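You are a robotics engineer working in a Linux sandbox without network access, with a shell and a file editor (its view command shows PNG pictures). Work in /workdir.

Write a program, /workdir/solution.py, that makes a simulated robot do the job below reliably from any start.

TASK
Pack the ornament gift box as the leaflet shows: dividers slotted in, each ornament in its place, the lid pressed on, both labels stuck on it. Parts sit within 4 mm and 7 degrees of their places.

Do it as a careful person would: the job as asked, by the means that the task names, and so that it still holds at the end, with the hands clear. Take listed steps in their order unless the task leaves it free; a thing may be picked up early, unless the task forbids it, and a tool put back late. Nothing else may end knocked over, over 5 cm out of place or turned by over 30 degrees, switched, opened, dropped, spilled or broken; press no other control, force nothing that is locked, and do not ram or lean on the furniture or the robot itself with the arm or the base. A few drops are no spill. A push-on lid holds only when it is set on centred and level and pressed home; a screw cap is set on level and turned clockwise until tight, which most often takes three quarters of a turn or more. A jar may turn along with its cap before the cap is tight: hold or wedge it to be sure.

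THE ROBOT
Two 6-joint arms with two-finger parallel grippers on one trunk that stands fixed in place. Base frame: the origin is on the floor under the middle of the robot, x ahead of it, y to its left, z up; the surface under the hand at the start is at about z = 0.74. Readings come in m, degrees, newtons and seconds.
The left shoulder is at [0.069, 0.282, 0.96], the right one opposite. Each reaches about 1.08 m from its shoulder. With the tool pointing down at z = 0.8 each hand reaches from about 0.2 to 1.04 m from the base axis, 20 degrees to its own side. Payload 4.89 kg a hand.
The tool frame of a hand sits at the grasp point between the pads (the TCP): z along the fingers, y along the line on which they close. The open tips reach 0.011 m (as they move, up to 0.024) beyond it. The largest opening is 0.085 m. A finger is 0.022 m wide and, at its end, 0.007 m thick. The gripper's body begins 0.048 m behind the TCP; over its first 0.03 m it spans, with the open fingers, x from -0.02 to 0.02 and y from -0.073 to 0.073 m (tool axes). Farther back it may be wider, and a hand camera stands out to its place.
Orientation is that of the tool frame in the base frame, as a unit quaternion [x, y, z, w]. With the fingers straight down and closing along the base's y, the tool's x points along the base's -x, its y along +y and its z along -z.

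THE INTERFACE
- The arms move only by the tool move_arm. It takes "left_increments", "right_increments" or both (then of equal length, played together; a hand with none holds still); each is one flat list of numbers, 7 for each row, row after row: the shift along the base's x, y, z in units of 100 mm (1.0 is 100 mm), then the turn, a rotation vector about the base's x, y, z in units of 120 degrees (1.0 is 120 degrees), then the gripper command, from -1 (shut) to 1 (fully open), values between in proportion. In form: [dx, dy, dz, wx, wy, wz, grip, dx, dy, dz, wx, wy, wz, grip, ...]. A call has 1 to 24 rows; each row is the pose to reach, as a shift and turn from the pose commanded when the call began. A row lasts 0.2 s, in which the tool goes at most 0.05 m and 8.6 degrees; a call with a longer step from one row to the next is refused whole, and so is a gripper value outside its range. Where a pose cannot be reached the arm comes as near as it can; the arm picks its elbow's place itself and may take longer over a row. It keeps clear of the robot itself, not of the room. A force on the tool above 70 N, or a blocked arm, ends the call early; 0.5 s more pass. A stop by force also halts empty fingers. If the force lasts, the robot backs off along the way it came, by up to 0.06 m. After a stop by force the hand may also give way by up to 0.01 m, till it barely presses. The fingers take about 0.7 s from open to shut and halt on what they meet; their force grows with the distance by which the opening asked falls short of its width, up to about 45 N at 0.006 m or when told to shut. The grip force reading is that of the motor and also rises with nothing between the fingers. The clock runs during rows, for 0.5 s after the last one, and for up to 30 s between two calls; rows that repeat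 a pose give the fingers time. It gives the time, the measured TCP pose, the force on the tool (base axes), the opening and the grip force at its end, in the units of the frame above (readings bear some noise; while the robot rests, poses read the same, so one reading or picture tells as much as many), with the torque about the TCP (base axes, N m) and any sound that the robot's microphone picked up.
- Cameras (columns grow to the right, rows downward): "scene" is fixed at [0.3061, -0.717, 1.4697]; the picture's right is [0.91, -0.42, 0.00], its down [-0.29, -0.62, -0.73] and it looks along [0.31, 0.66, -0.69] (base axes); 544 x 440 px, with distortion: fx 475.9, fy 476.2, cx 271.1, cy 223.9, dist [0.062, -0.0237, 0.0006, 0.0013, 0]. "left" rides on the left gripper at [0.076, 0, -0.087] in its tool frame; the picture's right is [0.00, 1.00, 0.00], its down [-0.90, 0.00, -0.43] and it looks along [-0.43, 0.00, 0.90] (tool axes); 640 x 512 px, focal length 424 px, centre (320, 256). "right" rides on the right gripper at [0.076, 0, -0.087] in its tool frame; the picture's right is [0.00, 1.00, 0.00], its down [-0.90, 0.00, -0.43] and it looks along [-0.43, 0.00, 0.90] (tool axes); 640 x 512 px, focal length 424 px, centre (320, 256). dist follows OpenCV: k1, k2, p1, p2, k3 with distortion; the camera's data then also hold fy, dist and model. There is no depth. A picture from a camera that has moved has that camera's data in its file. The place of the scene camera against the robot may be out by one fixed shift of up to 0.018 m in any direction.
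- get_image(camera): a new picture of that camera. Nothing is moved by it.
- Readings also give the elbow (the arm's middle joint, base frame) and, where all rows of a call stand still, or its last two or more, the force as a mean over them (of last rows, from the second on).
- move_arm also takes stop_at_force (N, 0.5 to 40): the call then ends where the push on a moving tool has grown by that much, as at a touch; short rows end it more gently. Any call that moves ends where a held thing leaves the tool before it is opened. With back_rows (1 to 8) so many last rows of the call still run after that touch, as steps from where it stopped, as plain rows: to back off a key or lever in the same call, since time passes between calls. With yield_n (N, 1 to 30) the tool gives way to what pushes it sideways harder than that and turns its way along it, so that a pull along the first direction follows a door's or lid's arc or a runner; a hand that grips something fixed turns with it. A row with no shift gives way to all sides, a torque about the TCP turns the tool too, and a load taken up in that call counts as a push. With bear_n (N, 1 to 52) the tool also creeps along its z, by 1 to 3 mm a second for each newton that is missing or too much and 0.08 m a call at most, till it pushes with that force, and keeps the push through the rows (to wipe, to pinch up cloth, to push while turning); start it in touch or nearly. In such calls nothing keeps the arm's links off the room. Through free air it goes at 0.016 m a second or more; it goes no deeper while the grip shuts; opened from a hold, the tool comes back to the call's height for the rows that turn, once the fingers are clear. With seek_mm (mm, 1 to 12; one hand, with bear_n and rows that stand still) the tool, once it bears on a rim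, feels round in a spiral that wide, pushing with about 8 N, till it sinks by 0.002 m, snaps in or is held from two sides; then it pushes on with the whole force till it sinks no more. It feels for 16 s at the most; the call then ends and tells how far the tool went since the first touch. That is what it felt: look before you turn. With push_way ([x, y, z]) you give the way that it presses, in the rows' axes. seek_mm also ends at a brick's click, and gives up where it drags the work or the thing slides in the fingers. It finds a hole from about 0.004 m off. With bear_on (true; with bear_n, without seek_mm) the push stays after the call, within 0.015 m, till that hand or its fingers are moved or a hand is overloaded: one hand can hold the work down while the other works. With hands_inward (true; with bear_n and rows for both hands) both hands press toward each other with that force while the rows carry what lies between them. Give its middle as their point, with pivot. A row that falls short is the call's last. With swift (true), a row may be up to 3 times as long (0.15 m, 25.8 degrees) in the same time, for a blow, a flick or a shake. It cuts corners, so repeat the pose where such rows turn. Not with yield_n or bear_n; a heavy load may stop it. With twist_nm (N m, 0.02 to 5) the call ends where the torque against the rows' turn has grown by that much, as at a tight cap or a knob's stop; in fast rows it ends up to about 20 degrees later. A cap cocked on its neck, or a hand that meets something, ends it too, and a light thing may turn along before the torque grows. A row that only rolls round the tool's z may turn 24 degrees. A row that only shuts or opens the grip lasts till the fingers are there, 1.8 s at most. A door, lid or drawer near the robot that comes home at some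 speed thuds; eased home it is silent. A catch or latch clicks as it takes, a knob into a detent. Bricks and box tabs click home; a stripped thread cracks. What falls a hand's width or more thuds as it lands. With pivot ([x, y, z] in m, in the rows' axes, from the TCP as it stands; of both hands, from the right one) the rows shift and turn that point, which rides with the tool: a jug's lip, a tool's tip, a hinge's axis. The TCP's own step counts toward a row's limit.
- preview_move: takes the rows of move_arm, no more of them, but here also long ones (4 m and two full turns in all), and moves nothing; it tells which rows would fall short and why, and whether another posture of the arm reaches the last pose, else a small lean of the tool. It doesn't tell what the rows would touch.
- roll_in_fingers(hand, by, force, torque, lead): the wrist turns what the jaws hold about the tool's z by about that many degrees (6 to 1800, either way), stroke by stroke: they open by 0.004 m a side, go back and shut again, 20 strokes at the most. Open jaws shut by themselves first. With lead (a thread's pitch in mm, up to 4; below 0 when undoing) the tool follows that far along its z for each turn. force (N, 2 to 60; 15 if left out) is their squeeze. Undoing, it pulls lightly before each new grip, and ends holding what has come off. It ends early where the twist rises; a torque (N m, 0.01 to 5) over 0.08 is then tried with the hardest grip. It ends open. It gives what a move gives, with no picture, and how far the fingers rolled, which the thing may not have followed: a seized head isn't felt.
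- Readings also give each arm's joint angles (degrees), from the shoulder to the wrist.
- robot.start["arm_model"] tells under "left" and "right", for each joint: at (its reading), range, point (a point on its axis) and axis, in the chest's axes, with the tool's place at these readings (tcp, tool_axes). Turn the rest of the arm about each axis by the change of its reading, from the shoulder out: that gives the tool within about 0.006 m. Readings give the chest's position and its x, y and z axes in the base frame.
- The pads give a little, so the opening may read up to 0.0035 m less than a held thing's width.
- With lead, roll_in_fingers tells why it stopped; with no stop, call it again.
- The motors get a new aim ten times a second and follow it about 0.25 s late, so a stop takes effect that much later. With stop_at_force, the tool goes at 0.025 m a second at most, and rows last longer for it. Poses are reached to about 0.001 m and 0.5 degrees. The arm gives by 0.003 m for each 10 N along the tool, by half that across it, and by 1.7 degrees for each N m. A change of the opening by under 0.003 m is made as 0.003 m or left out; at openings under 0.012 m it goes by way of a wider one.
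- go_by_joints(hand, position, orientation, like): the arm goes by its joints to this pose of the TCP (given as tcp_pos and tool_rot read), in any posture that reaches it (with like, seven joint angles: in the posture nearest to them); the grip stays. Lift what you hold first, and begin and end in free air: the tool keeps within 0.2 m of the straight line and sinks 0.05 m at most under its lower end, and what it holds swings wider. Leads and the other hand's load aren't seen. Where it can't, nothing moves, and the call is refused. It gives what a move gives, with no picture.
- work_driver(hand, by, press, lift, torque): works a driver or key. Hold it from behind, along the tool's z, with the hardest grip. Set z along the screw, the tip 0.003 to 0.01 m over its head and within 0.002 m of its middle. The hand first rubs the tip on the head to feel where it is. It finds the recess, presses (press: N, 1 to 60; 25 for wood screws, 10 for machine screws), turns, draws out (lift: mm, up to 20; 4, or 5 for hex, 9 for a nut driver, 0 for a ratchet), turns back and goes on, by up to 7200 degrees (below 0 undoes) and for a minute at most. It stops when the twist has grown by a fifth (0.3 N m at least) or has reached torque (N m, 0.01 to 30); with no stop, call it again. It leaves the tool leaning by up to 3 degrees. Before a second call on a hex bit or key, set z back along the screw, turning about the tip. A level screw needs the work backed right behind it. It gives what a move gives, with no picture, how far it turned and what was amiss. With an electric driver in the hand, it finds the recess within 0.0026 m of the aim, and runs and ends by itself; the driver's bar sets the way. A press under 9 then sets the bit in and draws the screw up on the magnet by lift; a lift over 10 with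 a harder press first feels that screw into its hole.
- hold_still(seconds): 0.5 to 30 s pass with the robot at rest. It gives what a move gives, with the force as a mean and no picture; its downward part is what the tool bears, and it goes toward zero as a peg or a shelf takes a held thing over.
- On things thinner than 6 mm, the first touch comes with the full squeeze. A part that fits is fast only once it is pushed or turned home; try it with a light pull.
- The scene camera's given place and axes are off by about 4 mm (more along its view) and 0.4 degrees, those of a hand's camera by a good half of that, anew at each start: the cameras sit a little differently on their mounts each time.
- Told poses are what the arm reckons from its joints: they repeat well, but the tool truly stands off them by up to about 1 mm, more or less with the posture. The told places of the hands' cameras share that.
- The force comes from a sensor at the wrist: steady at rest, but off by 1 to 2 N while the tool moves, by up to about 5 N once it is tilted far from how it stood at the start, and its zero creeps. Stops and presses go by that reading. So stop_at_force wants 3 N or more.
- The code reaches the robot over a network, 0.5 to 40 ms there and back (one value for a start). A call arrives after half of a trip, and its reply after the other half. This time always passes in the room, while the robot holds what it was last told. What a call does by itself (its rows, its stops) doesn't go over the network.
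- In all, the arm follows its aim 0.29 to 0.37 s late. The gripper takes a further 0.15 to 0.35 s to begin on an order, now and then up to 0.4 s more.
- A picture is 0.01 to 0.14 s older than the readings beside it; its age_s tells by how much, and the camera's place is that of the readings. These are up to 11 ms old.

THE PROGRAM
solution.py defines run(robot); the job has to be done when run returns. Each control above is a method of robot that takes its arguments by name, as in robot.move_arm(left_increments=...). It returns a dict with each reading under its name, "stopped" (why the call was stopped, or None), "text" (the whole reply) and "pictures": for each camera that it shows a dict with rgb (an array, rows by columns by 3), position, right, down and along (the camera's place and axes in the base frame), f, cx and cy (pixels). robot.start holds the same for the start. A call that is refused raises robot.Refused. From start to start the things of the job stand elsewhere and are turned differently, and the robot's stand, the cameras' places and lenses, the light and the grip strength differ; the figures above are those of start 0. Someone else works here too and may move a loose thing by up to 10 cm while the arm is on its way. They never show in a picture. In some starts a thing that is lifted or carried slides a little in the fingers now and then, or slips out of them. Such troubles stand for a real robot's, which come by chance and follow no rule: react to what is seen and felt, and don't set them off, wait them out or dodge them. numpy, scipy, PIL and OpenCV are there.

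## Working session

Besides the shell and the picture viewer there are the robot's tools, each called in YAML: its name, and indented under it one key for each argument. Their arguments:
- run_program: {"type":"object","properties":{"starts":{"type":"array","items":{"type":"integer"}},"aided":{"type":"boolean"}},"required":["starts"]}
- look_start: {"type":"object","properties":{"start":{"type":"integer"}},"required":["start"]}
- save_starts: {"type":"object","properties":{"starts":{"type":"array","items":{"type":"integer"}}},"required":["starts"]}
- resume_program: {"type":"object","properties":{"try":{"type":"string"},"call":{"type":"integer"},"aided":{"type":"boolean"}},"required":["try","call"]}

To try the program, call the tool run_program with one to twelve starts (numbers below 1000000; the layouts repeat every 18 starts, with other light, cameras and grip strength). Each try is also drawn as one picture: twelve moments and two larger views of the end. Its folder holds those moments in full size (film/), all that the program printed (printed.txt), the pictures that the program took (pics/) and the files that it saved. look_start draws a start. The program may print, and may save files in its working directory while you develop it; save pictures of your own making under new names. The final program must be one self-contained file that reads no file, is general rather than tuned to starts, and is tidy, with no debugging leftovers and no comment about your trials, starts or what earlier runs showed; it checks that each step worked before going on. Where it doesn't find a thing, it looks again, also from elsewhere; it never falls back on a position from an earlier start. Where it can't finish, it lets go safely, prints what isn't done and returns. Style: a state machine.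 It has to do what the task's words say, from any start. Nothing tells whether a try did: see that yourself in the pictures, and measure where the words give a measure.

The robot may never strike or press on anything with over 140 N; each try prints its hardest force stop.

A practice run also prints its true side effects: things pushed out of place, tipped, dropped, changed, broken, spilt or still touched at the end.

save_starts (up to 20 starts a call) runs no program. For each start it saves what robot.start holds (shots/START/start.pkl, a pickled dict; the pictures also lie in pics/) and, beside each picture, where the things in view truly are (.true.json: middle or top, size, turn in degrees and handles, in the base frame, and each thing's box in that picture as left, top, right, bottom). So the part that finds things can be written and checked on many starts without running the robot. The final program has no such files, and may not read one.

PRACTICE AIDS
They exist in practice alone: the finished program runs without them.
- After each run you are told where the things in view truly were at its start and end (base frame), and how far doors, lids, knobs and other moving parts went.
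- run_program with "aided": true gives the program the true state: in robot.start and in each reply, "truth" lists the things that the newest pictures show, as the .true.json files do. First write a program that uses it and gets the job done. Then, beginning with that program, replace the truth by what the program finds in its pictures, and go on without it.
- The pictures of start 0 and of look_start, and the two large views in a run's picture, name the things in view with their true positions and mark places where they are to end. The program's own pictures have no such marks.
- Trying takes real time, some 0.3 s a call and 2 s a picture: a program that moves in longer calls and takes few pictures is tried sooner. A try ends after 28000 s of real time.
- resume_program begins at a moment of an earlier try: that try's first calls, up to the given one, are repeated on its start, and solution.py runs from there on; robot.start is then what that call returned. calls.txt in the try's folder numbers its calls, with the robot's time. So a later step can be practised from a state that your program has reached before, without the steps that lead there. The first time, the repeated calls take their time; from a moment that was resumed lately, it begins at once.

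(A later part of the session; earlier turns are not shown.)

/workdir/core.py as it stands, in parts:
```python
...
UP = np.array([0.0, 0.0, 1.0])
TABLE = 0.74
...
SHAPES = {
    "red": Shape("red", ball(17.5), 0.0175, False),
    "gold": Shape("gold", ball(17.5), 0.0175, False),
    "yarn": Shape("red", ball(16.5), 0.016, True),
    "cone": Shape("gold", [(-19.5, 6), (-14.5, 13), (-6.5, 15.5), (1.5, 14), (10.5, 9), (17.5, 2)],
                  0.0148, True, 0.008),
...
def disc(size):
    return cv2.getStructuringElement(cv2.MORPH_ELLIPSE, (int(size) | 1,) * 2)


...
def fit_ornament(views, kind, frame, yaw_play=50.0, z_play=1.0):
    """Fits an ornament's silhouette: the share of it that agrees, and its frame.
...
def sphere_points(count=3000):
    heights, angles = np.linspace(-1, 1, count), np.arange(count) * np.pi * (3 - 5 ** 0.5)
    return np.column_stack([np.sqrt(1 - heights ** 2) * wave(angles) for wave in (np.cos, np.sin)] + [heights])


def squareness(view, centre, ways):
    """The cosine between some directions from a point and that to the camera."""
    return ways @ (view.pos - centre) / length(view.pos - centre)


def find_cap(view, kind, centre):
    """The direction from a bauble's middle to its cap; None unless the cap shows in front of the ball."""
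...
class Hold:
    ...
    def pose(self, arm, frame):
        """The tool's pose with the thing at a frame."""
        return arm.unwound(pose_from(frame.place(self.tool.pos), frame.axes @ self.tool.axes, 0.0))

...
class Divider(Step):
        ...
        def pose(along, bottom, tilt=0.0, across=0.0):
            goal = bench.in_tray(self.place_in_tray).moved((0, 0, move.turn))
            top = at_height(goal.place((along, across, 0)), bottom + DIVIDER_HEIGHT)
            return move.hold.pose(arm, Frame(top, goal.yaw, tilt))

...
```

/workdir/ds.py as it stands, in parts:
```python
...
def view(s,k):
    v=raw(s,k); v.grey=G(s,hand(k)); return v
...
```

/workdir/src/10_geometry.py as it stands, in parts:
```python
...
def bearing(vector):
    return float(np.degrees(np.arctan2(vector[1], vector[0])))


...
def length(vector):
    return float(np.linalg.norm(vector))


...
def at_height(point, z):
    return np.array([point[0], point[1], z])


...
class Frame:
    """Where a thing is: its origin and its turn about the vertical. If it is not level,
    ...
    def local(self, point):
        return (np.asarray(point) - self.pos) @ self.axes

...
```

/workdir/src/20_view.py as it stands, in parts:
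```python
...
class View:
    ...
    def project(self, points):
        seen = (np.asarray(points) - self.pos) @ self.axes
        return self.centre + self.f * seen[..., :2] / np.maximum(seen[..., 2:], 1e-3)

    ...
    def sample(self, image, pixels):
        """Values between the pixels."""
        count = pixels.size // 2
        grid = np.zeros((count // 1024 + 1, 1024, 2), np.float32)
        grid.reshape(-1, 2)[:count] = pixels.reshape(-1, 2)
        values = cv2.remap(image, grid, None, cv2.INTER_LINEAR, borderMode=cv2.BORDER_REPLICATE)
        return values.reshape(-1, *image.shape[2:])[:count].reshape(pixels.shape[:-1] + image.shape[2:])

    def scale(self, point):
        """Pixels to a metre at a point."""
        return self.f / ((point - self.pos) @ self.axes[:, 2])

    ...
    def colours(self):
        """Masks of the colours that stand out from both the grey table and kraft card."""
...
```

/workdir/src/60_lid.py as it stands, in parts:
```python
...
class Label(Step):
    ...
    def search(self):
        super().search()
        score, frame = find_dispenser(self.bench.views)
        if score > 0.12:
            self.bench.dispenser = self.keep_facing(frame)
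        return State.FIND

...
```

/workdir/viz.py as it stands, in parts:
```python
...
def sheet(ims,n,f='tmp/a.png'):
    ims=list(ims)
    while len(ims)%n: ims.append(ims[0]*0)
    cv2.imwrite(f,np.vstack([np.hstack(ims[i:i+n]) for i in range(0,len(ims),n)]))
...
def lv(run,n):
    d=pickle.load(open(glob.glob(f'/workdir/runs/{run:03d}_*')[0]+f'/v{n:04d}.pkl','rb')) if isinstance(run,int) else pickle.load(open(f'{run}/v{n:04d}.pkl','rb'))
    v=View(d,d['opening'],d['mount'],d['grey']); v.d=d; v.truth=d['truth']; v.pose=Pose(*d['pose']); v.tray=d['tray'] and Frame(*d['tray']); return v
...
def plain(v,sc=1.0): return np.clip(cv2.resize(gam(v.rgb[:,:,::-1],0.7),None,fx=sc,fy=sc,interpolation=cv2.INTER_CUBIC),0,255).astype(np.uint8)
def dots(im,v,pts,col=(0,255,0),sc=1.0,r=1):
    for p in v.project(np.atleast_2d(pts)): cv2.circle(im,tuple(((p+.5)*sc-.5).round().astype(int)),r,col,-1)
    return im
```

```bash
cd /workdir && for s in 123 124 132; do echo == $s; awk '/^#8 /,/^#12 /' runs/108_start$s/log.txt | cut -c1-170; done
```

```text
== 123
#8 the first gold bauble  @232 t=441
   find>pick @234 cpu 0
      heard 244 thud
the first gold bauble: test drop 0.80
   recover>check @248 cpu 0
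   check>find @248 cpu 0 trayerr [-0.3 -0.8 -0.1]
   find>pick @250 cpu 0 DROPPED at [ 79.6 -98.4 -24. ] e1.8 t34
   pick>set_aside @258 cpu 2 left lean 22 yaw 60 open 51 w 34.8 ASIDE
   set_aside>find @263 cpu 0
   find>pick @269 cpu 0 DROPPED at [-36.  199.4 -25. ] e1.2 t41
   pick>place @277 cpu 0 right lean 12 yaw 75 open 51 w 34.8 
   place>check @283 cpu 0 trayerr [-0.6  1.2 -0.1]
   check>done @285 cpu 0 err [-0.5  0.5  0. ] seen 0.7 0.0 trayerr [-0.9  1.  -0.1] TRUE [ 1.  -0.4  0. ] tilt 50
#9 the second gold bauble  @285 t=539
   find>pick @287 cpu 0
the second gold bauble: test drop 0.82
   recover>check @302 cpu 0
   check>find @302 cpu 0 trayerr [-0.9  1.  -0.1]
   find>search @302 cpu 0 DROPPED at [-81.6 -15.2   7. ] e235.3 t89
   search>find @321 cpu 2
   find>search @321 cpu 0 DROPPED at [-81.6 -15.2   7. ] e235.3 t89
   search>find @340 cpu 2
   find>search @340 cpu 0 DROPPED at [-81.6 -15.2   7. ] e235.3 t89
   search>find @359 cpu 2
   find>search @359 cpu 0 DROPPED at [-81.6 -15.2   7. ] e235.3 t89
#10 the first red bauble  @359 t=659
   find>pick @361 cpu 0
the first red bauble: test drop 0.88
   recover>check @375 cpu 0
   check>find @375 cpu 0 trayerr [-0.9  1.  -0.1]
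   find>pick @383 cpu 0 DROPPED at [ 77.2 -40.8   5. ] e29.9 t72
   pick>make_room @383 cpu 19 left lean 48 yaw 31 open 51 w 84.7 
   make_room>find @387 cpu 0
   find>pick @393 cpu 0 DROPPED at [ 59.8 -43.3  -2. ] e23.2 t67
   pick>set_aside @401 cpu 18 left lean 32 yaw 30 open 43 w 36.6 ASIDE
   set_aside>find @408 cpu 0
   find>pick @422 cpu 1 DROPPED at [ -31.  -186.8   13. ] e38.3 t91
   pick>find @426 cpu 1 right lean 0 yaw 149 open 51 w 84.7 ASIDE
   find>find @428 cpu 0 DROPPED at [ -31.  -186.8   13. ] e38.3 t91
   find>pick @441 cpu 1 DROPPED at [ -31.  -186.8   13. ] e37.9 t91
the first red bauble: the fingers met something on the way down
   recover>check @450 cpu 0
   check>find @450 cpu 0 trayerr [-163.7  208.1   37.9]
   find>pick @463 cpu 1 DROPPED at [ -29.3 -184.1   13. ] e37.7 t91
   pick>set_aside @471 cpu 1 right lean 0 yaw 1 open 51 w 34.8 ASIDE
   set_aside>find @475 cpu 0
   find>pick @481 cpu 0 DROPPED at [-33.3 198.  -27. ] e2.9 t91
   pick>set_aside @489 cpu 0 right lean 0 yaw 30 open 51 w 34.8 ASIDE
   set_aside>find @495 cpu 0
   find>pick @498 cpu 0 DROPPED at [  29.9 -161.8  -24. ] e1.2 t12
      ! 506 stopped in row 4 (left hand): the held thing left the tool; the commanded pose is now the  w 30.0
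the first red bauble: the left arm stopped in row 4 (left hand): the held thing left the tool
   recover>place @509 cpu 0
the first red bauble: it has slipped out of the fingers
   recover>check @513 cpu 0
   check>find @513 cpu 0 trayerr [-153.5  206.2   34.9]
   find>pick @518 cpu 0 DROPPED at [  71.6 -170.3  -28. ] e4.3 t130
   pick>set_aside @526 cpu 0 left lean 12 yaw -0 open 51 w 34.8 ASIDE
the first red bauble: the left arm fell short
   recover>place @531 cpu 0
   place>set_aside @531 cpu 0 trayerr [-153.5  206.2   34.9]
the first red bauble: the left arm fell short
#11 the second red bauble  @537 t=1034
      heard 538 thud
   find>pick @539 cpu 0
the second red bauble: test drop 0.91
   recover>check @558 cpu 0
   check>find @558 cpu 0 trayerr [-157.   203.5   35.9]
   find>pick @563 cpu 0 DROPPED at [ -74.6 -120.4  -25. ] e1.8 t46
   pick>place @572 cpu 0 right lean 11 yaw -43 open 43 w 34.8 
the second red bauble: the tray is not to be seen
   recover>place @581 cpu 0
the second red bauble: the tray is not to be seen
   recover>place @590 cpu 0
the second red bauble: the tray is not to be seen
   recover>place @599 cpu 0
the second red bauble: the tray is not to be seen
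   recover>place @608 cpu 0
the second red bauble: the tray is not to be seen
#16 straightening the first gold bauble  @622 t=1211
   find>check @622 cpu 0
straightening the first gold bauble: the tray is not to be seen
   recover>check @628 cpu 0
straightening the first gold bauble: the tray is not to be seen
   recover>check @634 cpu 0
straightening the first gold bauble: the tray is not to be seen
   recover>check @640 cpu 0
straightening the first gold bauble: the tray is not to be seen
   recover>check @646 cpu 0
straightening the first gold bauble: the tray is not to be seen
   recover>check @652 cpu 0
straightening the first gold bauble: the tray is not to be seen
#17 straightening the second gold bauble  @658 t=1270
   find>done @658 cpu 0
#18 straightening the first red bauble  @658 t=1270
   find>done @658 cpu 0
#19 straightening the second red bauble  @658 t=1270
   find>done @658 cpu 0
Not done: the second gold bauble (test drop 0.82); the first red bauble (the left arm fell short); the second red bauble (the tray is not to be seen); straightening the f
calls 658 pics 167 t 1270.2
== 124
#8 the first gold bauble  @223 t=437
   find>pick @225 cpu 0
      heard 235 thud
the first gold bauble: test drop 0.56
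   recover>check @239 cpu 0
   check>find @239 cpu 0 trayerr [-0.4  0.  -0.4]
   find>pick @241 cpu 0 DROPPED at [  14.3 -241.   -24. ] e1.4 t12
   pick>place @249 cpu 0 left lean 37 yaw 20 open 51 w 34.8 
   place>check @255 cpu 0 trayerr [-0.5 -0.3 -0.4]
   check>done @257 cpu 0 err [-1.1 -2.3  0. ] seen 2.5 0.0 trayerr [-0.7 -0.4 -0.4] TRUE [ 0.5 -0.8  0. ] tilt 50
#9 the second gold bauble  @257 t=488
   find>pick @259 cpu 0
the second gold bauble: test drop 0.74
   recover>check @273 cpu 0
   check>find @273 cpu 0 trayerr [-0.7 -0.4 -0.4]
   find>pick @284 cpu 1 DROPPED at [-107.7 -153.7  -28. ] e4.3 t130
   pick>set_aside @292 cpu 1 left lean 22 yaw -150 open 51 w 34.8 ASIDE
   set_aside>find @296 cpu 0
   find>pick @303 cpu 0 DROPPED at [ 31.1 185.9 -26. ] e2.8 t71
   pick>place @312 cpu 0 right lean 26 yaw 10 open 51 w 34.8 
   place>check @318 cpu 0 trayerr [-0.3 -0.4 -0.5]
   check>done @320 cpu 0 err [ 0.3 -2.   0. ] seen 2.0 0.0 trayerr [-0.7 -0.4 -0.6] TRUE [-0.4 -1.8  0. ] tilt 46
#10 the first red bauble  @320 t=610
   find>pick @323 cpu 0
the first red bauble: test drop 0.84
   recover>check @337 cpu 0
   check>find @337 cpu 0 trayerr [-0.7 -0.4 -0.6]
   find>pick @343 cpu 0 DROPPED at [  5.8  61.4 -23. ] e3.6 t112
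   pick>set_aside @351 cpu 5 left lean 0 yaw 90 open 51 w 34.8 ASIDE
   set_aside>find @356 cpu 0
   find>pick @366 cpu 1 DROPPED at [ 35.4 188.6 -27. ] e3.6 t112
   pick>set_aside @374 cpu 0 right lean 0 yaw 61 open 51 w 34.8 ASIDE
   set_aside>find @378 cpu 0
   find>pick @383 cpu 0 DROPPED at [  19.5 -179.7  -26. ] e3.4 t67
   pick>place @392 cpu 0 right lean 35 yaw -35 open 51 w 34.8 
   place>check @398 cpu 0 trayerr [-0.5 -0.5 -0.5]
   check>done @400 cpu 0 err [ 0.1 -1.9  0. ] seen 1.9 0.0 trayerr [-0.9 -0.1 -0.5] TRUE [ 2. -2.  0.] tilt 33
#11 the second red bauble  @400 t=767
   find>pick @403 cpu 0
the second red bauble: test drop 0.90
   recover>check @418 cpu 0
   check>find @418 cpu 0 trayerr [-0.9 -0.1 -0.5]
   find>pick @429 cpu 1 DROPPED at [-110.3 -127.3  -28. ] e3.8 t130
   pick>set_aside @437 cpu 1 left lean 22 yaw -151 open 51 w 34.8 ASIDE
   set_aside>find @441 cpu 0
   find>pick @448 cpu 0 DROPPED at [ 30.8 187.7 -25. ] e2.4 t65
   pick>place @457 cpu 0 right lean 19 yaw -28 open 51 w 34.8 
   place>check @463 cpu 0 trayerr [-0.  -0.5 -0.6]
   check>done @465 cpu 0 err [-1.  -1.8  0. ] seen 2.1 0.0 trayerr [-0.4 -0.4 -0.6] TRUE [-2.9 -0.9  0. ] tilt 48
#16 straightening the first gold bauble  @465 t=893
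   find>check @465 cpu 0
   check>done @468 cpu 0 seen 2.1 0.0 TRUE [-0.7 -1.5  0.  50. ] back [0.2 0.  0. ] trayerr [-0.7 -0.  -0.4]
#17 straightening the second gold bauble  @468 t=901
   find>check @468 cpu 0
   check>done @471 cpu 0 seen 2.0 0.0 TRUE [-0.6 -2.7  0.  46. ] back [0.2 0.  0. ] trayerr [-0.6 -0.4 -0.6]
#18 straightening the first red bauble  @471 t=908
   find>check @471 cpu 0
   check>done @473 cpu 0 seen 2.1 0.0 TRUE [-0.2 -1.1  0.  33. ] back [0.  0.2 0. ] trayerr [-0.9 -0.3 -0.5]
#19 straightening the second red bauble  @473 t=911
   find>check @473 cpu 0
   check>done @475 cpu 0 seen 2.4 0.0 TRUE [ 0.6  0.   0.  48. ] back [-0.1  0.4  0. ] trayerr [-0.7 -0.5 -0.6]
The box is packed.
calls 476 pics 104 t 917.8
== 132
#8 the first gold bauble  @234 t=452
   find>pick @236 cpu 0
      heard 246 thud
the first gold bauble: test drop 0.67
   recover>check @250 cpu 0
   check>find @250 cpu 0 trayerr [ 0.   0.5 -0.5]
   find>pick @252 cpu 0 DROPPED at [ 103.2 -123.7  -24. ] e2.0 t27
   pick>place @260 cpu 0 left lean 27 yaw -71 open 51 w 34.8 
   place>check @266 cpu 0 trayerr [ 0.6  0.7 -0.5]
   check>done @268 cpu 0 err [-0. -1.  0.] seen 1.0 0.0 trayerr [ 0.1  0.9 -0.5] TRUE [ 1.6 -0.3  0. ] tilt 48
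#9 the second gold bauble  @268 t=504
   find>pick @270 cpu 0
the second gold bauble: test drop 0.84
   recover>check @284 cpu 0
   check>find @284 cpu 0 trayerr [ 0.1  0.9 -0.5]
   find>search @284 cpu 0 DROPPED at [ 86.3 -61.2 -21. ] e250.1 t48
   search>find @303 cpu 2
   find>search @303 cpu 0 DROPPED at [ 86.3 -61.2 -21. ] e250.1 t48
   search>find @322 cpu 2
   find>find @324 cpu 0 DROPPED at [ 86.3 -61.2 -21. ] e250.1 t48
   find>search @324 cpu 0 DROPPED at [ 86.3 -61.2 -21. ] e250.1 t48
   search>find @343 cpu 2
   find>search @343 cpu 0 DROPPED at [ 86.3 -61.2 -21. ] e250.1 t48
#10 the first red bauble  @343 t=629
   find>pick @345 cpu 0
the first red bauble: test drop 0.88
   recover>check @359 cpu 0
   check>find @359 cpu 0 trayerr [ 0.1  0.9 -0.5]
   find>pick @361 cpu 0 DROPPED at [ 132.7 -405.5  -24. ] e0.8 t0
   pick>place @369 cpu 0 left lean 49 yaw 0 open 51 w 34.8 
   place>check @375 cpu 0 trayerr [ 0.2  0.8 -0.5]
   check>done @377 cpu 0 err [0.8 0.7 0. ] seen 1.1 0.0 trayerr [-0.5  0.8 -0.5] TRUE [ 3.7 -0.4  0. ] tilt 58
#11 the second red bauble  @377 t=687
   find>search @377 cpu 0
   search>find @396 cpu 2
   find>search @396 cpu 0
   search>find @415 cpu 2
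   find>search @415 cpu 0
   search>find @434 cpu 2
   find>search @434 cpu 0
#16 straightening the first gold bauble  @434 t=779
   find>check @434 cpu 0
   check>correct @436 cpu 0 TRUE [ 2.2  0.3  0.  53. ] back [-1.7  1.   0. ] ROLL trayerr [-0.1  0.8 -0.5]
   correct>check @440 cpu 0
   check>done @442 cpu 0 seen 1.0 0.0 TRUE [ 0.8 -1.4  0.  49. ] back [-0.8  0.4  0. ] trayerr [ 0.3  0.8 -0.5]
#17 straightening the second gold bauble  @442 t=800
   find>done @442 cpu 0
#18 straightening the first red bauble  @442 t=800
   find>check @442 cpu 0
   check>done @444 cpu 0 seen 1.0 0.0 TRUE [ 1.6  0.4  0.  58. ] back [-0.1  0.5  0. ] trayerr [-0.2  0.7 -0.5]
#19 straightening the second red bauble  @444 t=802
   find>done @444 cpu 0
Not done: the second gold bauble (test drop 0.84); the second red bauble (it was not found)
calls 445 pics 105 t 806.5
```

```bash
cd /workdir && for s in 128 129 130; do echo == $s; awk '/^#8 /,/^#16 /' runs/108_start$s/log.txt | grep -E "^#|DROPPED|TRUE|drop" | cut -c1-150; done; for s in 123 129 130 132; do ls runs/108_start$s/v*.pkl | sed 's/.*v0*//;s/.pkl//' | tr '\n' ' ' | cut -c150-700; echo; done
```

```text
== 128
#8 the first gold bauble  @222 t=430
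the first gold bauble: test drop 0.67
   find>pick @240 cpu 0 DROPPED at [ 88.8 -98.8 -24. ] e1.9 t33
   find>pick @244 cpu 0 DROPPED at [ 88.8 -98.8 -24. ] e1.7 t33
   find>pick @259 cpu 0 DROPPED at [ -31.3 -197.8  -20. ] e4.6 t0
   check>done @276 cpu 0 err [-1.1 -1.4  0. ] seen 1.8 0.0 trayerr [-0.9 -0.5 -0.5] TRUE [ 0.3 -0.4  0. ] tilt 49
#9 the second gold bauble  @276 t=522
the second gold bauble: test drop 0.85
   find>search @293 cpu 0 DROPPED at [ 86.1 -59.6 -21. ] e247.8 t49
   find>search @312 cpu 0 DROPPED at [ 86.1 -59.6 -21. ] e247.8 t49
   find>search @331 cpu 0 DROPPED at [ 86.1 -59.6 -21. ] e247.8 t49
   find>search @350 cpu 0 DROPPED at [ 86.1 -59.6 -21. ] e247.8 t49
#10 the first red bauble  @350 t=643
the first red bauble: test drop 0.67
   find>pick @370 cpu 0 DROPPED at [-140.6 -489.4  -28. ] e4.2 t131
   find>pick @391 cpu 0 DROPPED at [ 94.  191.3 -26. ] e3.8 t71
   check>done @408 cpu 0 err [ 0.2 -2.1  0. ] seen 2.1 0.0 trayerr [-0.1 -1.3 -0.4] TRUE [ 2.9 -2.5  0. ] tilt 47
#11 the second red bauble  @408 t=748
the second red bauble: test drop 0.83
   find>pick @453 cpu 0 DROPPED at [-125.6 -156.2  -28. ] e4.1 t130
   find>pick @476 cpu 1 DROPPED at [ 97.7 189.4 -26. ] e2.8 t79
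   check>done @493 cpu 0 err [ 1.  -0.7  0. ] seen 1.2 0.0 trayerr [ 0.1 -1.8 -0.4] TRUE [-0.7 -0.7  0. ] tilt 46
#16 straightening the first gold bauble  @493 t=899
== 129
#8 the first gold bauble  @227 t=441
the first gold bauble: test drop 0.85
   find>pick @245 cpu 0 DROPPED at [  77.7 -110.4  -25. ] e1.5 t40
   find>pick @264 cpu 0 DROPPED at [-210.7  110.5  -25. ] e0.5 t39
   check>done @281 cpu 0 err [1.9 1.  0. ] seen 2.1 0.0 trayerr [-0.8  1.2 -0. ] TRUE [ 3.6 -0.   0. ] tilt 54
#9 the second gold bauble  @281 t=539
the second gold bauble: test drop 0.65
   find>pick @302 cpu 0 DROPPED at [  82.3 -142.2  -25. ] e1.6 t44
   check>done @318 cpu 0 err [-0.4 -0.6  0. ] seen 0.7 0.0 trayerr [ 0.4 -0.9  0.2] TRUE [-2.7 -1.1  0. ] tilt 49
#10 the first red bauble  @318 t=605
the first red bauble: test drop 0.58
   find>pick @342 cpu 1 DROPPED at [131.   55.4 -28. ] e4.9 t130
   find>pick @358 cpu 1 DROPPED at [  90.5 -221.4  -28. ] e3.9 t123
   find>pick @374 cpu 0 DROPPED at [207.4  44.7 -25. ] e2.1 t63
   check>done @390 cpu 0 err [ 0.4 -1.4  0. ] seen 1.5 0.0 trayerr [ 0.4 -0.5  0.2] TRUE [ 2.1 -1.2  0. ] tilt 46
#11 the second red bauble  @390 t=735
the second red bauble: test drop 0.59
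   find>search @413 cpu 0 DROPPED at [ 85.3  61.4 -21. ] e48.7 t48
   find>search @432 cpu 0 DROPPED at [ 85.3  61.4 -21. ] e48.7 t48
   find>search @451 cpu 0 DROPPED at [ 85.3  61.4 -21. ] e48.7 t48
   find>search @470 cpu 0 DROPPED at [ 85.3  61.4 -21. ] e48.7 t48
#16 straightening the first gold bauble  @470 t=871
== 130
#8 the first gold bauble  @226 t=452
the first gold bauble: test drop 0.88
   check>find @242 cpu 0 trayerr [0.5 0.1 0.3] TRUE [ 9.2 -2.7  0. ] tilt 81
   find>check @244 cpu 0 DROPPED at [ 92.7 -59.2 -22. ] e3.9 t81
   check>done @246 cpu 0 err [7.8 1.6 0. ] seen 8.0 0.0 trayerr [0.1 0.2 0.3] TRUE [ 9.2 -2.7  0. ] tilt 81
#9 the second gold bauble  @246 t=482
the second gold bauble: test drop 0.64
   find>find @264 cpu 0 DROPPED at [ 93.2 -59.3 -22. ] e149.8 t80
   find>search @264 cpu 0 DROPPED at [ 93.2 -59.3 -22. ] e149.8 t80
   find>search @283 cpu 0 DROPPED at [ 93.2 -59.3 -22. ] e149.8 t80
   find>search @302 cpu 0 DROPPED at [ 93.2 -59.3 -22. ] e149.8 t80
   find>search @321 cpu 0 DROPPED at [ 93.2 -59.3 -22. ] e149.8 t80
#10 the first red bauble  @321 t=602
the first red bauble: test drop 0.84
   find>pick @341 cpu 0 DROPPED at [267.6  29.7 -24. ] e2.4 t130
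   find>pick @360 cpu 0 DROPPED at [   5.6 -184.   -25. ] e3.0 t63
   check>done @377 cpu 0 err [-1.  -2.7  0. ] seen 2.9 0.0 trayerr [-0.5 -0.8  0.2] TRUE [-0.3 -1.2  0. ] tilt 48
#11 the second red bauble  @377 t=711
the second red bauble: test drop 0.71
   find>pick @407 cpu 1 DROPPED at [-37.4  37.  -21. ] e4.2 t54
   find>pick @423 cpu 0 DROPPED at [-34.9 -61.3 -24. ] e2.4 t129
   find>pick @441 cpu 1 DROPPED at [-26.7 -49.2 -23. ] e3.5 t108
   find>pick @463 cpu 1 DROPPED at [   6.9 -186.5  -28. ] e3.5 t116
   find>pick @481 cpu 0 DROPPED at [ 59.3 178.7 -25. ] e2.7 t65
   check>done @498 cpu 0 err [-0.7  0.2  0. ] seen 0.7 0.0 trayerr [-0.5  0.4  0.2] TRUE [-3.3 -0.8  0. ] tilt 46
#16 straightening the first gold bauble  @498 t=1001
211 220 226 232 234 236 248 250 252 267 269 271 279 285 287 290 302 308 311 313 316 318 320 327 330 332 335 337 339 346 349 351 354 356 358 361 363 375 377 379 381 383 389 391 393 395 410 413 415 417 420 422 426 428 430 432 434 436 439 441 444 452 454 456 458 461 463 465 477 479 481 483 498 500 509 513 516 518 520 539 544 558 560 563 566 574 576 579 581 583 585 588 590 592 594 597 599 601 603 606 608 610 612 615 617 624 626 628 630 632 634 636 638 640 642 644 646 648 650 652 654 656 658 

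05 207 215 221 227 229 231 243 245 247 262 264 266 275 281 284 286 298 300 302 304 312 318 320 322 334 336 338 340 342 345 347 349 351 353 356 358 360 372 374 376 384 390 392 394 396 398 401 413 419 422 424 427 429 431 438 441 443 446 448 450 457 460 462 465 467 469 472 475 477 

06 214 220 226 228 230 242 244 246 248 250 262 264 270 273 275 278 280 282 289 292 294 297 299 301 308 311 313 316 318 320 323 325 337 339 341 343 357 360 363 371 377 380 382 394 396 398 400 402 405 407 410 419 421 423 430 432 434 436 439 441 443 457 459 461 463 465 479 481 483 492 498 500 506 509 518 521 

211 222 228 234 236 238 250 252 254 262 268 270 272 284 290 293 295 298 300 302 309 312 314 317 319 321 324 330 333 335 338 340 342 345 347 359 361 363 371 377 383 386 388 391 393 395 402 405 407 410 412 414 421 424 426 429 431 433 436 442 444 
```

```bash
cd /workdir && cat > t_p1.py <<'E'
from viz import *
ims=[]
for r,n in (('123',302),('123',375),('128',293),('129',413),('130',262),('132',284)):
    v=lv('runs/108_start'+r,n); im=plain(v,.8); cv2.putText(im,f'{r}:{n}',(5,20),0,.7,(0,255,0),2); ims.append(im)
    print(r,n,[(x['name'][:9],(v.tray.local(x['centre'])*1000).round()) for x in v.truth if 'bauble' in x['name']])
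sheet(ims,3)
E
python3 t_p1.py
```

```text
123 302 [('red baubl', array([ -55., -557.,  -24.])), ('red baubl', array([  -8., -432.,  -20.])), ('gold baub', array([-82., -15.,   7.])), ('gold baub', array([ 86., -62., -21.]))]
123 375 [('red baubl', array([ -55., -557.,  -24.])), ('red baubl', array([ 77., -41.,   5.])), ('gold baub', array([-82., -15.,   7.])), ('gold baub', array([ 87., -62., -21.]))]
128 293 [('red baubl', array([  90., -272.,  -24.])), ('red baubl', array([-141., -489.,  -28.])), ('gold baub', array([232., 489., -43.])), ('gold baub', array([ 86., -60., -21.]))]
129 413 [('red baubl', array([92., 18.,  5.])), ('red baubl', array([ 85.,  61., -21.])), ('gold baub', array([ 87., -61., -21.])), ('gold baub', array([-88.,  60., -21.]))]
130 262 [('red baubl', array([258.,  21., -20.])), ('gold baub', array([ 93., -59., -22.])), ('gold baub', array([ 92., -38.,   3.]))]
132 284 [('red baubl', array([ 133., -405.,  -24.])), ('red baubl', array([  -3., -146.,  -24.])), ('gold baub', array([-93., -19.,   3.])), ('gold baub', array([ 86., -61., -21.]))]
```

View /workdir/tmp/a.png

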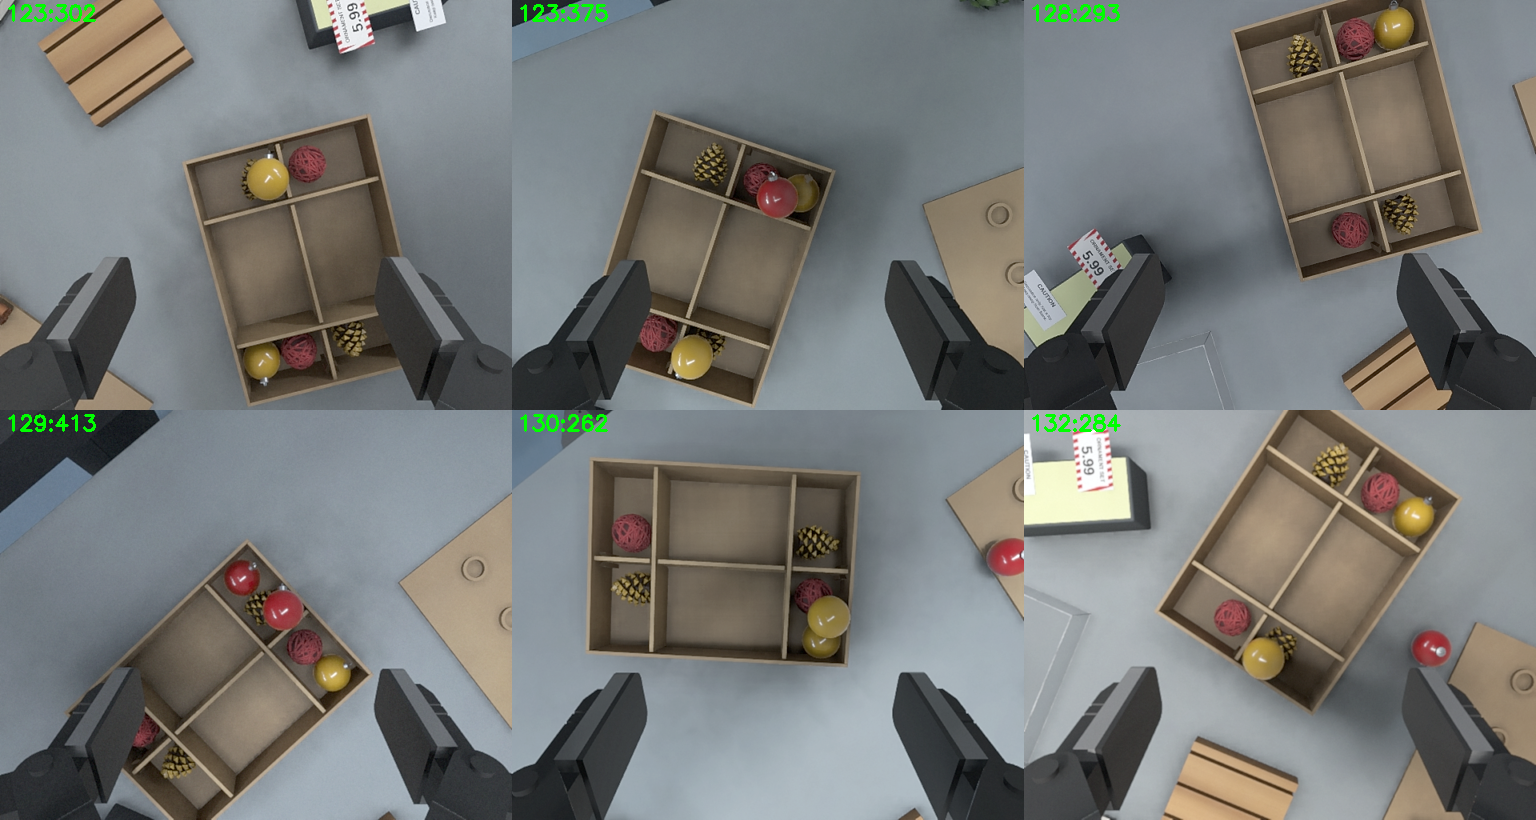

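```bash
cd /workdir && cat > t_p2.py <<'E'
from viz import *
import glob,os
ims=[]
for r,lo,hi,kind,p in (('124',376,400,'red',(19.5,-179.7)),('132',359,377,'red',(132.7,-405.5))):
    ns=[n for n in sorted(int(os.path.basename(f)[1:5]) for f in glob.glob(f'runs/108_start{r}/v*.pkl')) if lo<=n<=hi]
    for n in ns:
        v=lv('runs/108_start'+r,n)
        xs=[x for x in v.truth if x['name']==kind+' bauble']
        if not xs: continue
        x=min(xs,key=lambda x:min(length(v.tray.local(x['centre'])[:2]*1000-p),length(v.pose.pos-x['centre'])*1000,length(v.tray.local(x['centre'])[:2]*1000-(84,61))))
        c=np.array(x['centre'],float); sh,f=fit_ornament([v],kind,Frame(at_height(c,TABLE+.0175) if c[2]<.77 else c,0.),z_play=.3)
        cap=find_cap(v,kind,f.pos)
        print(r,n,v.d['tag'][1],c*1000,x['tilt'],x['yaw'],'fit %.2f'%sh,f.pos*1000,None if cap is None else 'cap tilt %.0f az %.0f sq %.2f'%(np.degrees(np.arccos(cap[2])),bearing(cap),squareness(v,f.pos,cap)))
        px=v.project(f.pos); h=.03*v.scale(f.pos); M=np.array([[h/150,0,px[0]-h],[0,h/150,px[1]-h]])
        im=plain(v)
        if cap is not None: dots(im,v,f.pos+.019*cap)
        im=cv2.warpAffine(im,M,(300,300),flags=cv2.WARP_INVERSE_MAP|cv2.INTER_CUBIC); cv2.putText(im,f'{r}:{n}',(5,20),0,.6,(0,255,0),2); ims.append(im)
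sheet(ims,5)
E
python3 t_p2.py
```

```text
124 381 find [396. 232. 758.] 67 147.0 fit 0.90 [398.797 230.64  757.487] cap tilt 63 az 155 sq 0.49
124 383 find [396. 232. 758.] 67 147.0 fit 0.86 [399.202 230.762 757.481] cap tilt 84 az 145 sq 0.55
124 386 pick [396. 232. 758.] 67 147.0 fit 0.70 [399.415 230.658 757.455] cap tilt 70 az 153 sq 0.98
124 394 place [302.   1. 844.] 32 174.0 fit 0.86 [301.549   1.543 843.959] cap tilt 30 az -178 sq 0.99
124 400 check [302.   1. 764.] 33 174.0 fit 0.86 [304.097   1.381 757.483] None
132 359 recover [571. 378. 760.] 0 68.0 fit 0.00 [571.  378.  757.5] cap tilt 53 az -93 sq 1.00
132 361 find [571. 378. 760.] 0 68.0 fit 0.91 [571.081 377.407 757.483] cap tilt 1 az 48 sq 1.00
132 363 pick [571. 378. 760.] 0 68.0 fit 0.73 [570.614 377.143 757.476] cap tilt 1 az 48 sq 0.92
132 371 place [532. -88. 842.] 49 65.0 fit 0.63 [531.587 -83.912 841.977] cap tilt 51 az 116 sq 0.75
132 377 check [530. -84. 763.] 58 65.0 fit 0.92 [532.291 -85.835 757.487] None
```

View /workdir/tmp/a.png

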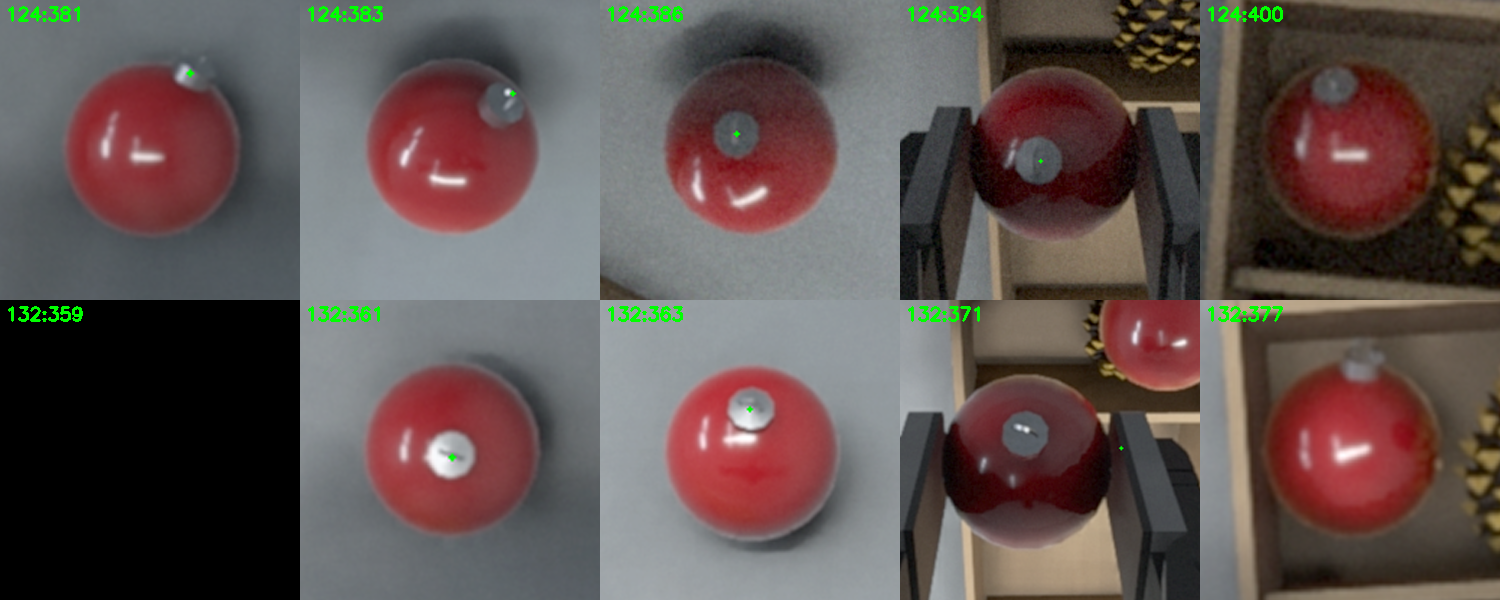

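```bash
cd /workdir && ls -d runs/*/ | wc -l; for d in runs/*/; do n=$(ls $d | grep -c '^v.*pkl'); [ $n -gt 0 ] && echo -n "$(basename $d):$n "; done; echo; cat > t_p3.py <<'E'
from viz import *
import glob,os,multiprocessing as mp
def find_cap2(view, kind, centre, R=.0195, S=.009):
    ways = sphere_points()
    ways = ways[squareness(view, centre, ways) > 0.45]
    bare = view.colours["silver"] & ~view.colours[SHAPES[kind].colour]
    outline = cv2.convexHull(view.project(centre + 0.95 * SHAPES[kind].points).round().astype(np.int32))
    on_ball = cv2.fillConvexPoly(np.zeros(bare.shape, np.float32), outline, 1.0)
    spot = disc(S * view.scale(centre)).astype(np.float32)
    score = view.sample(cv2.filter2D(np.where(bare, on_ball, -on_ball), -1, spot / spot.sum()), view.project(centre + R * ways))
    way = ways[score > score.max() - 0.08].mean(0)
    return score.max(), way / length(way)
def one(f):
    r,n=os.path.dirname(f),int(os.path.basename(f)[1:5]); v=lv(r,n); out=[]
    if not v.d['tag'] or v.d['tag'][1] not in('find','pick') or 'bauble' not in v.d['tag'][0]: return out
    kind='red' if 'red' in v.d['tag'][0] else 'gold'
    for x in v.truth or []:
        if x['name']!=kind+' bauble': continue
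        c=np.array(x['centre'],float)
        if length(c-v.pos)>.25 or length(v.project(c)-v.centre)>90: continue
        sh,fr=fit_ornament([v],kind,Frame(c-UP*.0025*np.cos(np.radians(x['tilt'])),0.),z_play=.3)
        if sh<.5: continue
        a=find_cap(v,kind,fr.pos); s,b=find_cap2(v,kind,fr.pos)
        T=lambda w: np.nan if w is None else np.degrees(np.arccos(w[2]))
        out.append((r[5:],n,kind,x['tilt'],T(a),T(b),s,squareness(v,fr.pos,b)))
    return out
R=sum(mp.Pool(8).map(one,sorted(glob.glob('runs/10[78]*/v*.pkl')+glob.glob('runs/087*/v*.pkl'))),[])
pickle.dump(R,open('tmp/caps.pkl','wb'))
up=[r for r in R if r[3]<3]; print(len(R),'upright',len(up),np.nanmax([r[4] for r in up]),np.max([r[5] for r in up]),np.mean([r[4] for r in up]),np.mean([r[5] for r in up]),min(r[6] for r in up))
for r in sorted([r for r in R if r[3]>=3 and (r[6]>-.1 or r[4]==r[4])],key=lambda r:r[7]): print('%s %d %s t%d old %+.0f new %+.0f s%.2f sq%.2f'%(*r[:4],r[4]-r[3],r[5]-r[3],r[6],r[7]),end=' | ')
E
python3 t_p3.py | sed 's/_start/:/g'
```

```text
309
022_start0:1 023_start0:3 024_start0:3 025_start0:4 026_start0:1 030_start0:14 031_start0:16 032_start0:18 033_start0:18 039_start3:24 057_start0:41 057_start10:43 057_start13:43 057_start3:42 057_start4:37 057_start7:41 087_start55:54 087_start56:142 087_start57:166 087_start60:143 087_start63:133 087_start66:174 103_start100:44 103_start101:44 103_start204:47 103_start98:41 103_start99:43 104_start102:79 104_start103:80 104_start104:80 104_start105:76 105_start106:107 105_start107:117 105_start108:110 105_start109:117 105_start110:122 105_start111:110 105_start112:114 105_start113:124 105_start114:118 105_start115:110 105_start116:115 105_start117:115 107_start118:73 107_start119:75 107_start120:72 107_start121:79 107_start122:76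 108_start123:167 108_start124:104 108_start128:117 108_start129:114 108_start130:121 108_start132:105 
329 upright 122 7.7378170651156415 71.27443282350929 nan 4.191644843628458 -0.26595348
087:56 365 red t131 old -3 new -4 s-0.01 sq0.47 | 108:130 479 red t65 old -4 new -4 s-0.12 sq0.48 | 108:123 426 red t91 old +nan new -2 s-0.05 sq0.48 | 108:129 356 red t123 old +2 new +1 s-0.13 sq0.48 | 087:63 354 gold t65 old -2 new -2 s-0.04 sq0.48 | 108:130 363 red t63 old -10 new -11 s-0.16 sq0.48 | 087:66 340 gold t75 old -10 new -11 s-0.16 sq0.48 | 108:124 300 gold t71 old -13 new -13 s-0.16 sq0.48 | 087:57 411 red t77 old +nan new +3 s-0.06 sq0.48 | 108:130 357 red t63 old -5 new -6 s-0.12 sq0.48 | 087:66 443 red t67 old -3 new -2 s-0.19 sq0.48 | 108:129 358 red t123 old +0 new +0 s-0.15 sq0.48 | 108:123 377 red t72 old +nan new -8 s-0.10 sq0.48 | 108:128 479 red t79 old -9 new -9 s-0.11 sq0.48 | 087:57 427 red t33 old +1 new +0 s-0.07 sq0.48 | 108:124 306 gold t71 old -9 new -10 s-0.07 sq0.49 | 108:124 366 red t112 old +3 new +2 s0.11 sq0.49 | 108:130 461 red t116 old +5 new +4 s0.02 sq0.49 | 087:66 448 red t67 old -10 new -11 s-0.18 sq0.49 | 108:124 381 red t67 old -3 new -4 s-0.08 sq0.49 | 108:123 560 red t46 old +11 new +11 s0.23 sq0.49 | 108:130 463 red t116 old +4 new +2 s-0.05 sq0.49 | 108:123 252 gold t34 old +8 new +7 s0.05 sq0.49 | 108:128 281 gold t33 old -14 new -14 s-0.14 sq0.49 | 108:129 372 red t63 old +1 new +0 s-0.05 sq0.49 | 108:124 341 red t112 old +nan new +7 s-0.05 sq0.49 | 087:63 412 red t17 old -14 new -16 s0.08 sq0.49 | 108:123 444 red t91 old +nan new -3 s-0.01 sq0.50 | 108:129 340 red t130 old -123 new -126 s-0.12 sq0.50 | 087:56 380 red t46 old +12 new +10 s0.30 sq0.50 | 108:123 383 red t72 old +nan new +14 s0.08 sq0.50 | 108:124 284 gold t130 old -111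 new -126 s-0.18 sq0.51 | 108:124 424 red t130 old -123 new -118 s0.15 sq0.51 | 108:123 391 red t67 old +3 new +4 s0.38 sq0.55 | 108:129 247 gold t40 old +9 new +5 s0.32 sq0.55 | 108:129 300 gold t44 old +19 new +12 s0.32 sq0.60 | 108:124 364 red t112 old -5 new -12 s-0.18 sq0.61 | 108:123 483 red t91 old -8 new -18 s-0.19 sq0.63 | 108:124 383 red t67 old +17 new +10 s0.46 sq0.64 | 108:123 481 red t91 old +12 new +7 s0.48 sq0.69 | 108:123 267 gold t41 old +13 new +4 s0.73 sq0.71 | 108:129 245 gold t40 old +3 new +3 s0.59 sq0.77 | 108:129 262 gold t39 old +12 new +1 s0.47 sq0.78 | 087:66 337 gold t75 old +3 new +2 s0.56 sq0.84 | 108:128 279 gold t33 old -1 new -1 s0.61 sq0.84 | 108:128 244 gold t33 old +1 new +0 s0.25 sq0.85 | 108:123 250 gold t34 old +3 new +1 s0.56 sq0.85 | 108:128 391 red t71 old +4 new +2 s0.31 sq0.86 | 087:57 424 red t33 old +nan new -1 s0.07 sq0.87 | 107:119 254 gold t18 old -0 new -2 s0.46 sq0.87 | 108:128 240 gold t33 old +2 new -2 s0.34 sq0.88 | 107:122 269 gold t24 old +2 new +0 s0.61 sq0.88 | 108:130 481 red t65 old +3 new +2 s0.42 sq0.88 | 108:123 563 red t46 old +1 new +2 s0.21 sq0.89 | 108:123 379 red t72 old +0 new +0 s0.35 sq0.89 | 087:56 383 red t46 old +3 new +2 s0.37 sq0.90 | 087:66 335 gold t75 old -10 new -47 s-0.22 sq0.90 | 107:118 261 gold t24 old +1 new -2 s0.66 sq0.90 | 108:129 264 gold t39 old +1 new +1 s0.56 sq0.91 | 108:123 381 red t72 old +2 new +2 s0.63 sq0.91 | 108:130 360 red t63 old +1 new +1 s0.51 sq0.91 | 108:132 252 gold t27 old +2 new -0 s0.76 sq0.91 | 087:60 334 gold t17 old +3 new +2 s0.76 sq0.91 | 108:124 448 red t65 old +2 new +2 s0.51 sq0.91 | 108:128 393 red t71 old +3 new +3 s0.67 sq0.92 | 087:66 377 red t11 old -1 new -2 s0.36 sq0.92 | 108:130 483 red t65 old +3 new +3 s0.61 sq0.92 | 107:119 251 gold t18 old +2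 new -0 s0.59 sq0.93 | 108:124 243 gold t12 old +0 new -1 s0.42 sq0.93 | 087:63 358 gold t65 old +3 new +3 s0.89 sq0.93 | 108:129 266 gold t39 old +1 new +1 s0.78 sq0.93 | 087:63 356 gold t65 old +6 new +6 s0.82 sq0.93 | 108:132 254 gold t27 old +1 new +1 s0.51 sq0.93 | 108:123 500 red t12 old -1 new -1 s0.52 sq0.93 | 108:128 476 red t79 old +5 new +5 s0.53 sq0.93 | 108:129 376 red t63 old +2 new +2 s0.47 sq0.93 | 108:129 304 gold t44 old +1 new -0 s0.50 sq0.94 | 108:123 271 gold t41 old -0 new -1 s0.79 sq0.94 | 087:56 292 gold t9 old +2 new +2 s0.77 sq0.94 | 087:63 410 red t17 old +0 new +0 s0.53 sq0.94 | 108:129 374 red t63 old +5 new +5 s0.52 sq0.96 | 087:57 429 red t33 old -0 new -1 s0.48 sq0.96 | 087:60 332 gold t17 old +2 new +1 s0.73 sq0.97 | 107:120 251 gold t18 old -1 new -1 s0.72 sq0.97 | 108:124 386 red t67 old +3 new +3 s0.67 sq0.98 | 108:124 303 gold t71 old +3 new +3 s0.92 sq0.98 | 087:56 290 gold t9 old -2 new -2 s0.74 sq0.98 | 087:66 445 red t67 old +5 new +5 s0.64 sq0.99 | 108:124 241 gold t12 old -1 new +0 s0.79 sq0.99 | 108:123 498 red t12 old +1 new +1 s0.60 sq0.99 | 108:123 269 gold t41 old +1 new +2 s0.77 sq0.99 | 087:66 375 red t11 old -1 new -1 s0.70 sq0.99 | 
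```

```bash
cd /workdir && awk '$1>=395 && $1<=408' runs/108_start123/moves.txt | cut -c1-150; python3 - <<'E'
import glob,re,collections,numpy as np
W=collections.defaultdict(list)
for f in glob.glob('runs/*/log.txt'):
    if int(f[5:8])<86: continue
    k=None
    for l in open(f):
        if l.startswith('#'): k=next((x for x in('cone','yarn','bauble','cinnamon','sprig') if x in l),None)
        m=re.search(r'pick>(place|set_aside).* w ([\d.]+)',l)
        if m and k: W[k].append(float(m[2]))
for k,w in W.items(): w=np.sort(w); print(k,len(w),w[:4],np.median(w),w[-8:])
E
sed -n 1,75p src/60_lid.py >/dev/null; grep -n "def \|^class " src/60_lid.py | head -60
```

```text
396 l t760 [443.8 -40.8 821.6] F [ 2.7 -1.5  1.6] T [ 60. 250. 130.] w 43.3 rows 2 stop None 
397 l t761 [437.3 -32.6 831.8] F [ 3.  -0.8 -0.1] T [100. 350. 150.] w 43.3 rows 1 stop None 
398 l t764 [427.7 -16.9 801.7] F [ 3.1 -1.4  1.4] T [ 80. 320. 170.] w 43.3 rows 9 stop 6 
399 l t770 [427.9 -17.  802.2] F [ 3.2 -1.4  1.6] T [ 30. 310. 180.] w 38.1 rows 2 stop None 
400 l t770 [428.1 -17.2 802.2] F [ 3.2 -1.4  1.7] T [ 40. 290. 170.] w 38.1 rows 2 stop None 
401 l t772 [443.6 -44.8 852.6] F [ 2.9  0.  -0.2] T [-10. 300. 180.] w 36.6 rows 5 stop None 
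402 l t777 [549.6  28.8 879.8] F [ 0.3 -0.5 -0.6] T [-10. -10.  10.] w 37.4 rows 22 stop None 
403 l t780 [581.2  49.3 815.3] F [ 1.4  0.6 12.3] T [-180.   10.   30.] w 37.7 rows 9 stop None 
404 l t781 [580.8  49.6 814.4] F [ 1.1  0.6 11.2] T [-130.   10.   60.] w 37.7 rows 2 stop None 
405 l t782 [580.9  49.6 811.1] F [ 1.5  0.  11.7] T [80.  0. 60.] w 38.1 rows 2 stop None 
406 l t783 [580.2  50.1 806.5] F [-0.4 -0.3  3.3] T [100.  30.  20.] w 37.7 rows 9 stop 4 stopped in row 4 (left hand): the force on the tool changed 
407 l t784 [578.9  49.7 806.6] F [ 0.4 -0.1  1.2] T [-30.  60. -10.] w 40.7 rows 2 stop None 
408 l t785 [578.9  49.6 825.2] F [ 0.3  0.2 -0.3] T [-20.  40.  10.] w 40.7 rows 2 stop None 
cone 110 [26.7 29.1 29.4 29.4] 29.6 [30.  30.  30.1 30.4 30.8 32.5 33.2 33.7]
yarn 124 [21.9 22.4 23.1 24. ] 25.5 [26.  26.1 26.1 26.4 26.4 26.5 26.5 26.5]
bauble 220 [34.  34.  34.4 34.7] 34.8 [35.  35.  35.  35.  35.  35.  35.  36.6]
cinnamon 101 [24.5 25.2 25.2 27.9] 28.0 [28.2 28.2 28.2 28.2 28.2 28.2 28.2 28.2]
sprig 90 [24.5 24.7 24.8 25.1] 25.6 [26.5 26.5 26.5 26.5 26.8 26.8 27.1 27.1]
9:def spot_bows(view):
22:def fit_bow(view, point):
26:def find_sloping_lid(views, point):
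46:class Lid(Step):
49:    def __init__(self, bench):
54:    def measure(self):
79:    def find(self):
82:    def goal(self, turned, height=0.0):
85:    def plan(self):
104:    def pick(self):
123:    def see_in_hand(self, view):
136:    def hook_corner(self, level):
149:    def place(self):
152:        def pose(height):
169:    def press_home(self):
184:    def check(self):
201:class Label(Step):
211:    def __init__(self, bench, name, index):
219:    def is_on_dispenser(self, view):
222:    def keep_facing(self, frame):
226:    def find(self):
237:    def search(self):
244:    def goal(self, index, turned):
248:    def laying(self, arm, goal, tool):
257:    def holding(self, arm, goal, laid, slack=0.0):
279:    def pressing(self, arm, goal, side):
284:    def pinch(self, arm, index, side, lean):
290:    def find_move(self, index, turned):
308:    def plan(self):
321:    def pick(self):
343:    def offset(self, view):
356:    def place(self):
391:    def check(self):
406:    def recover(self):
412:    def let_go(self):
```

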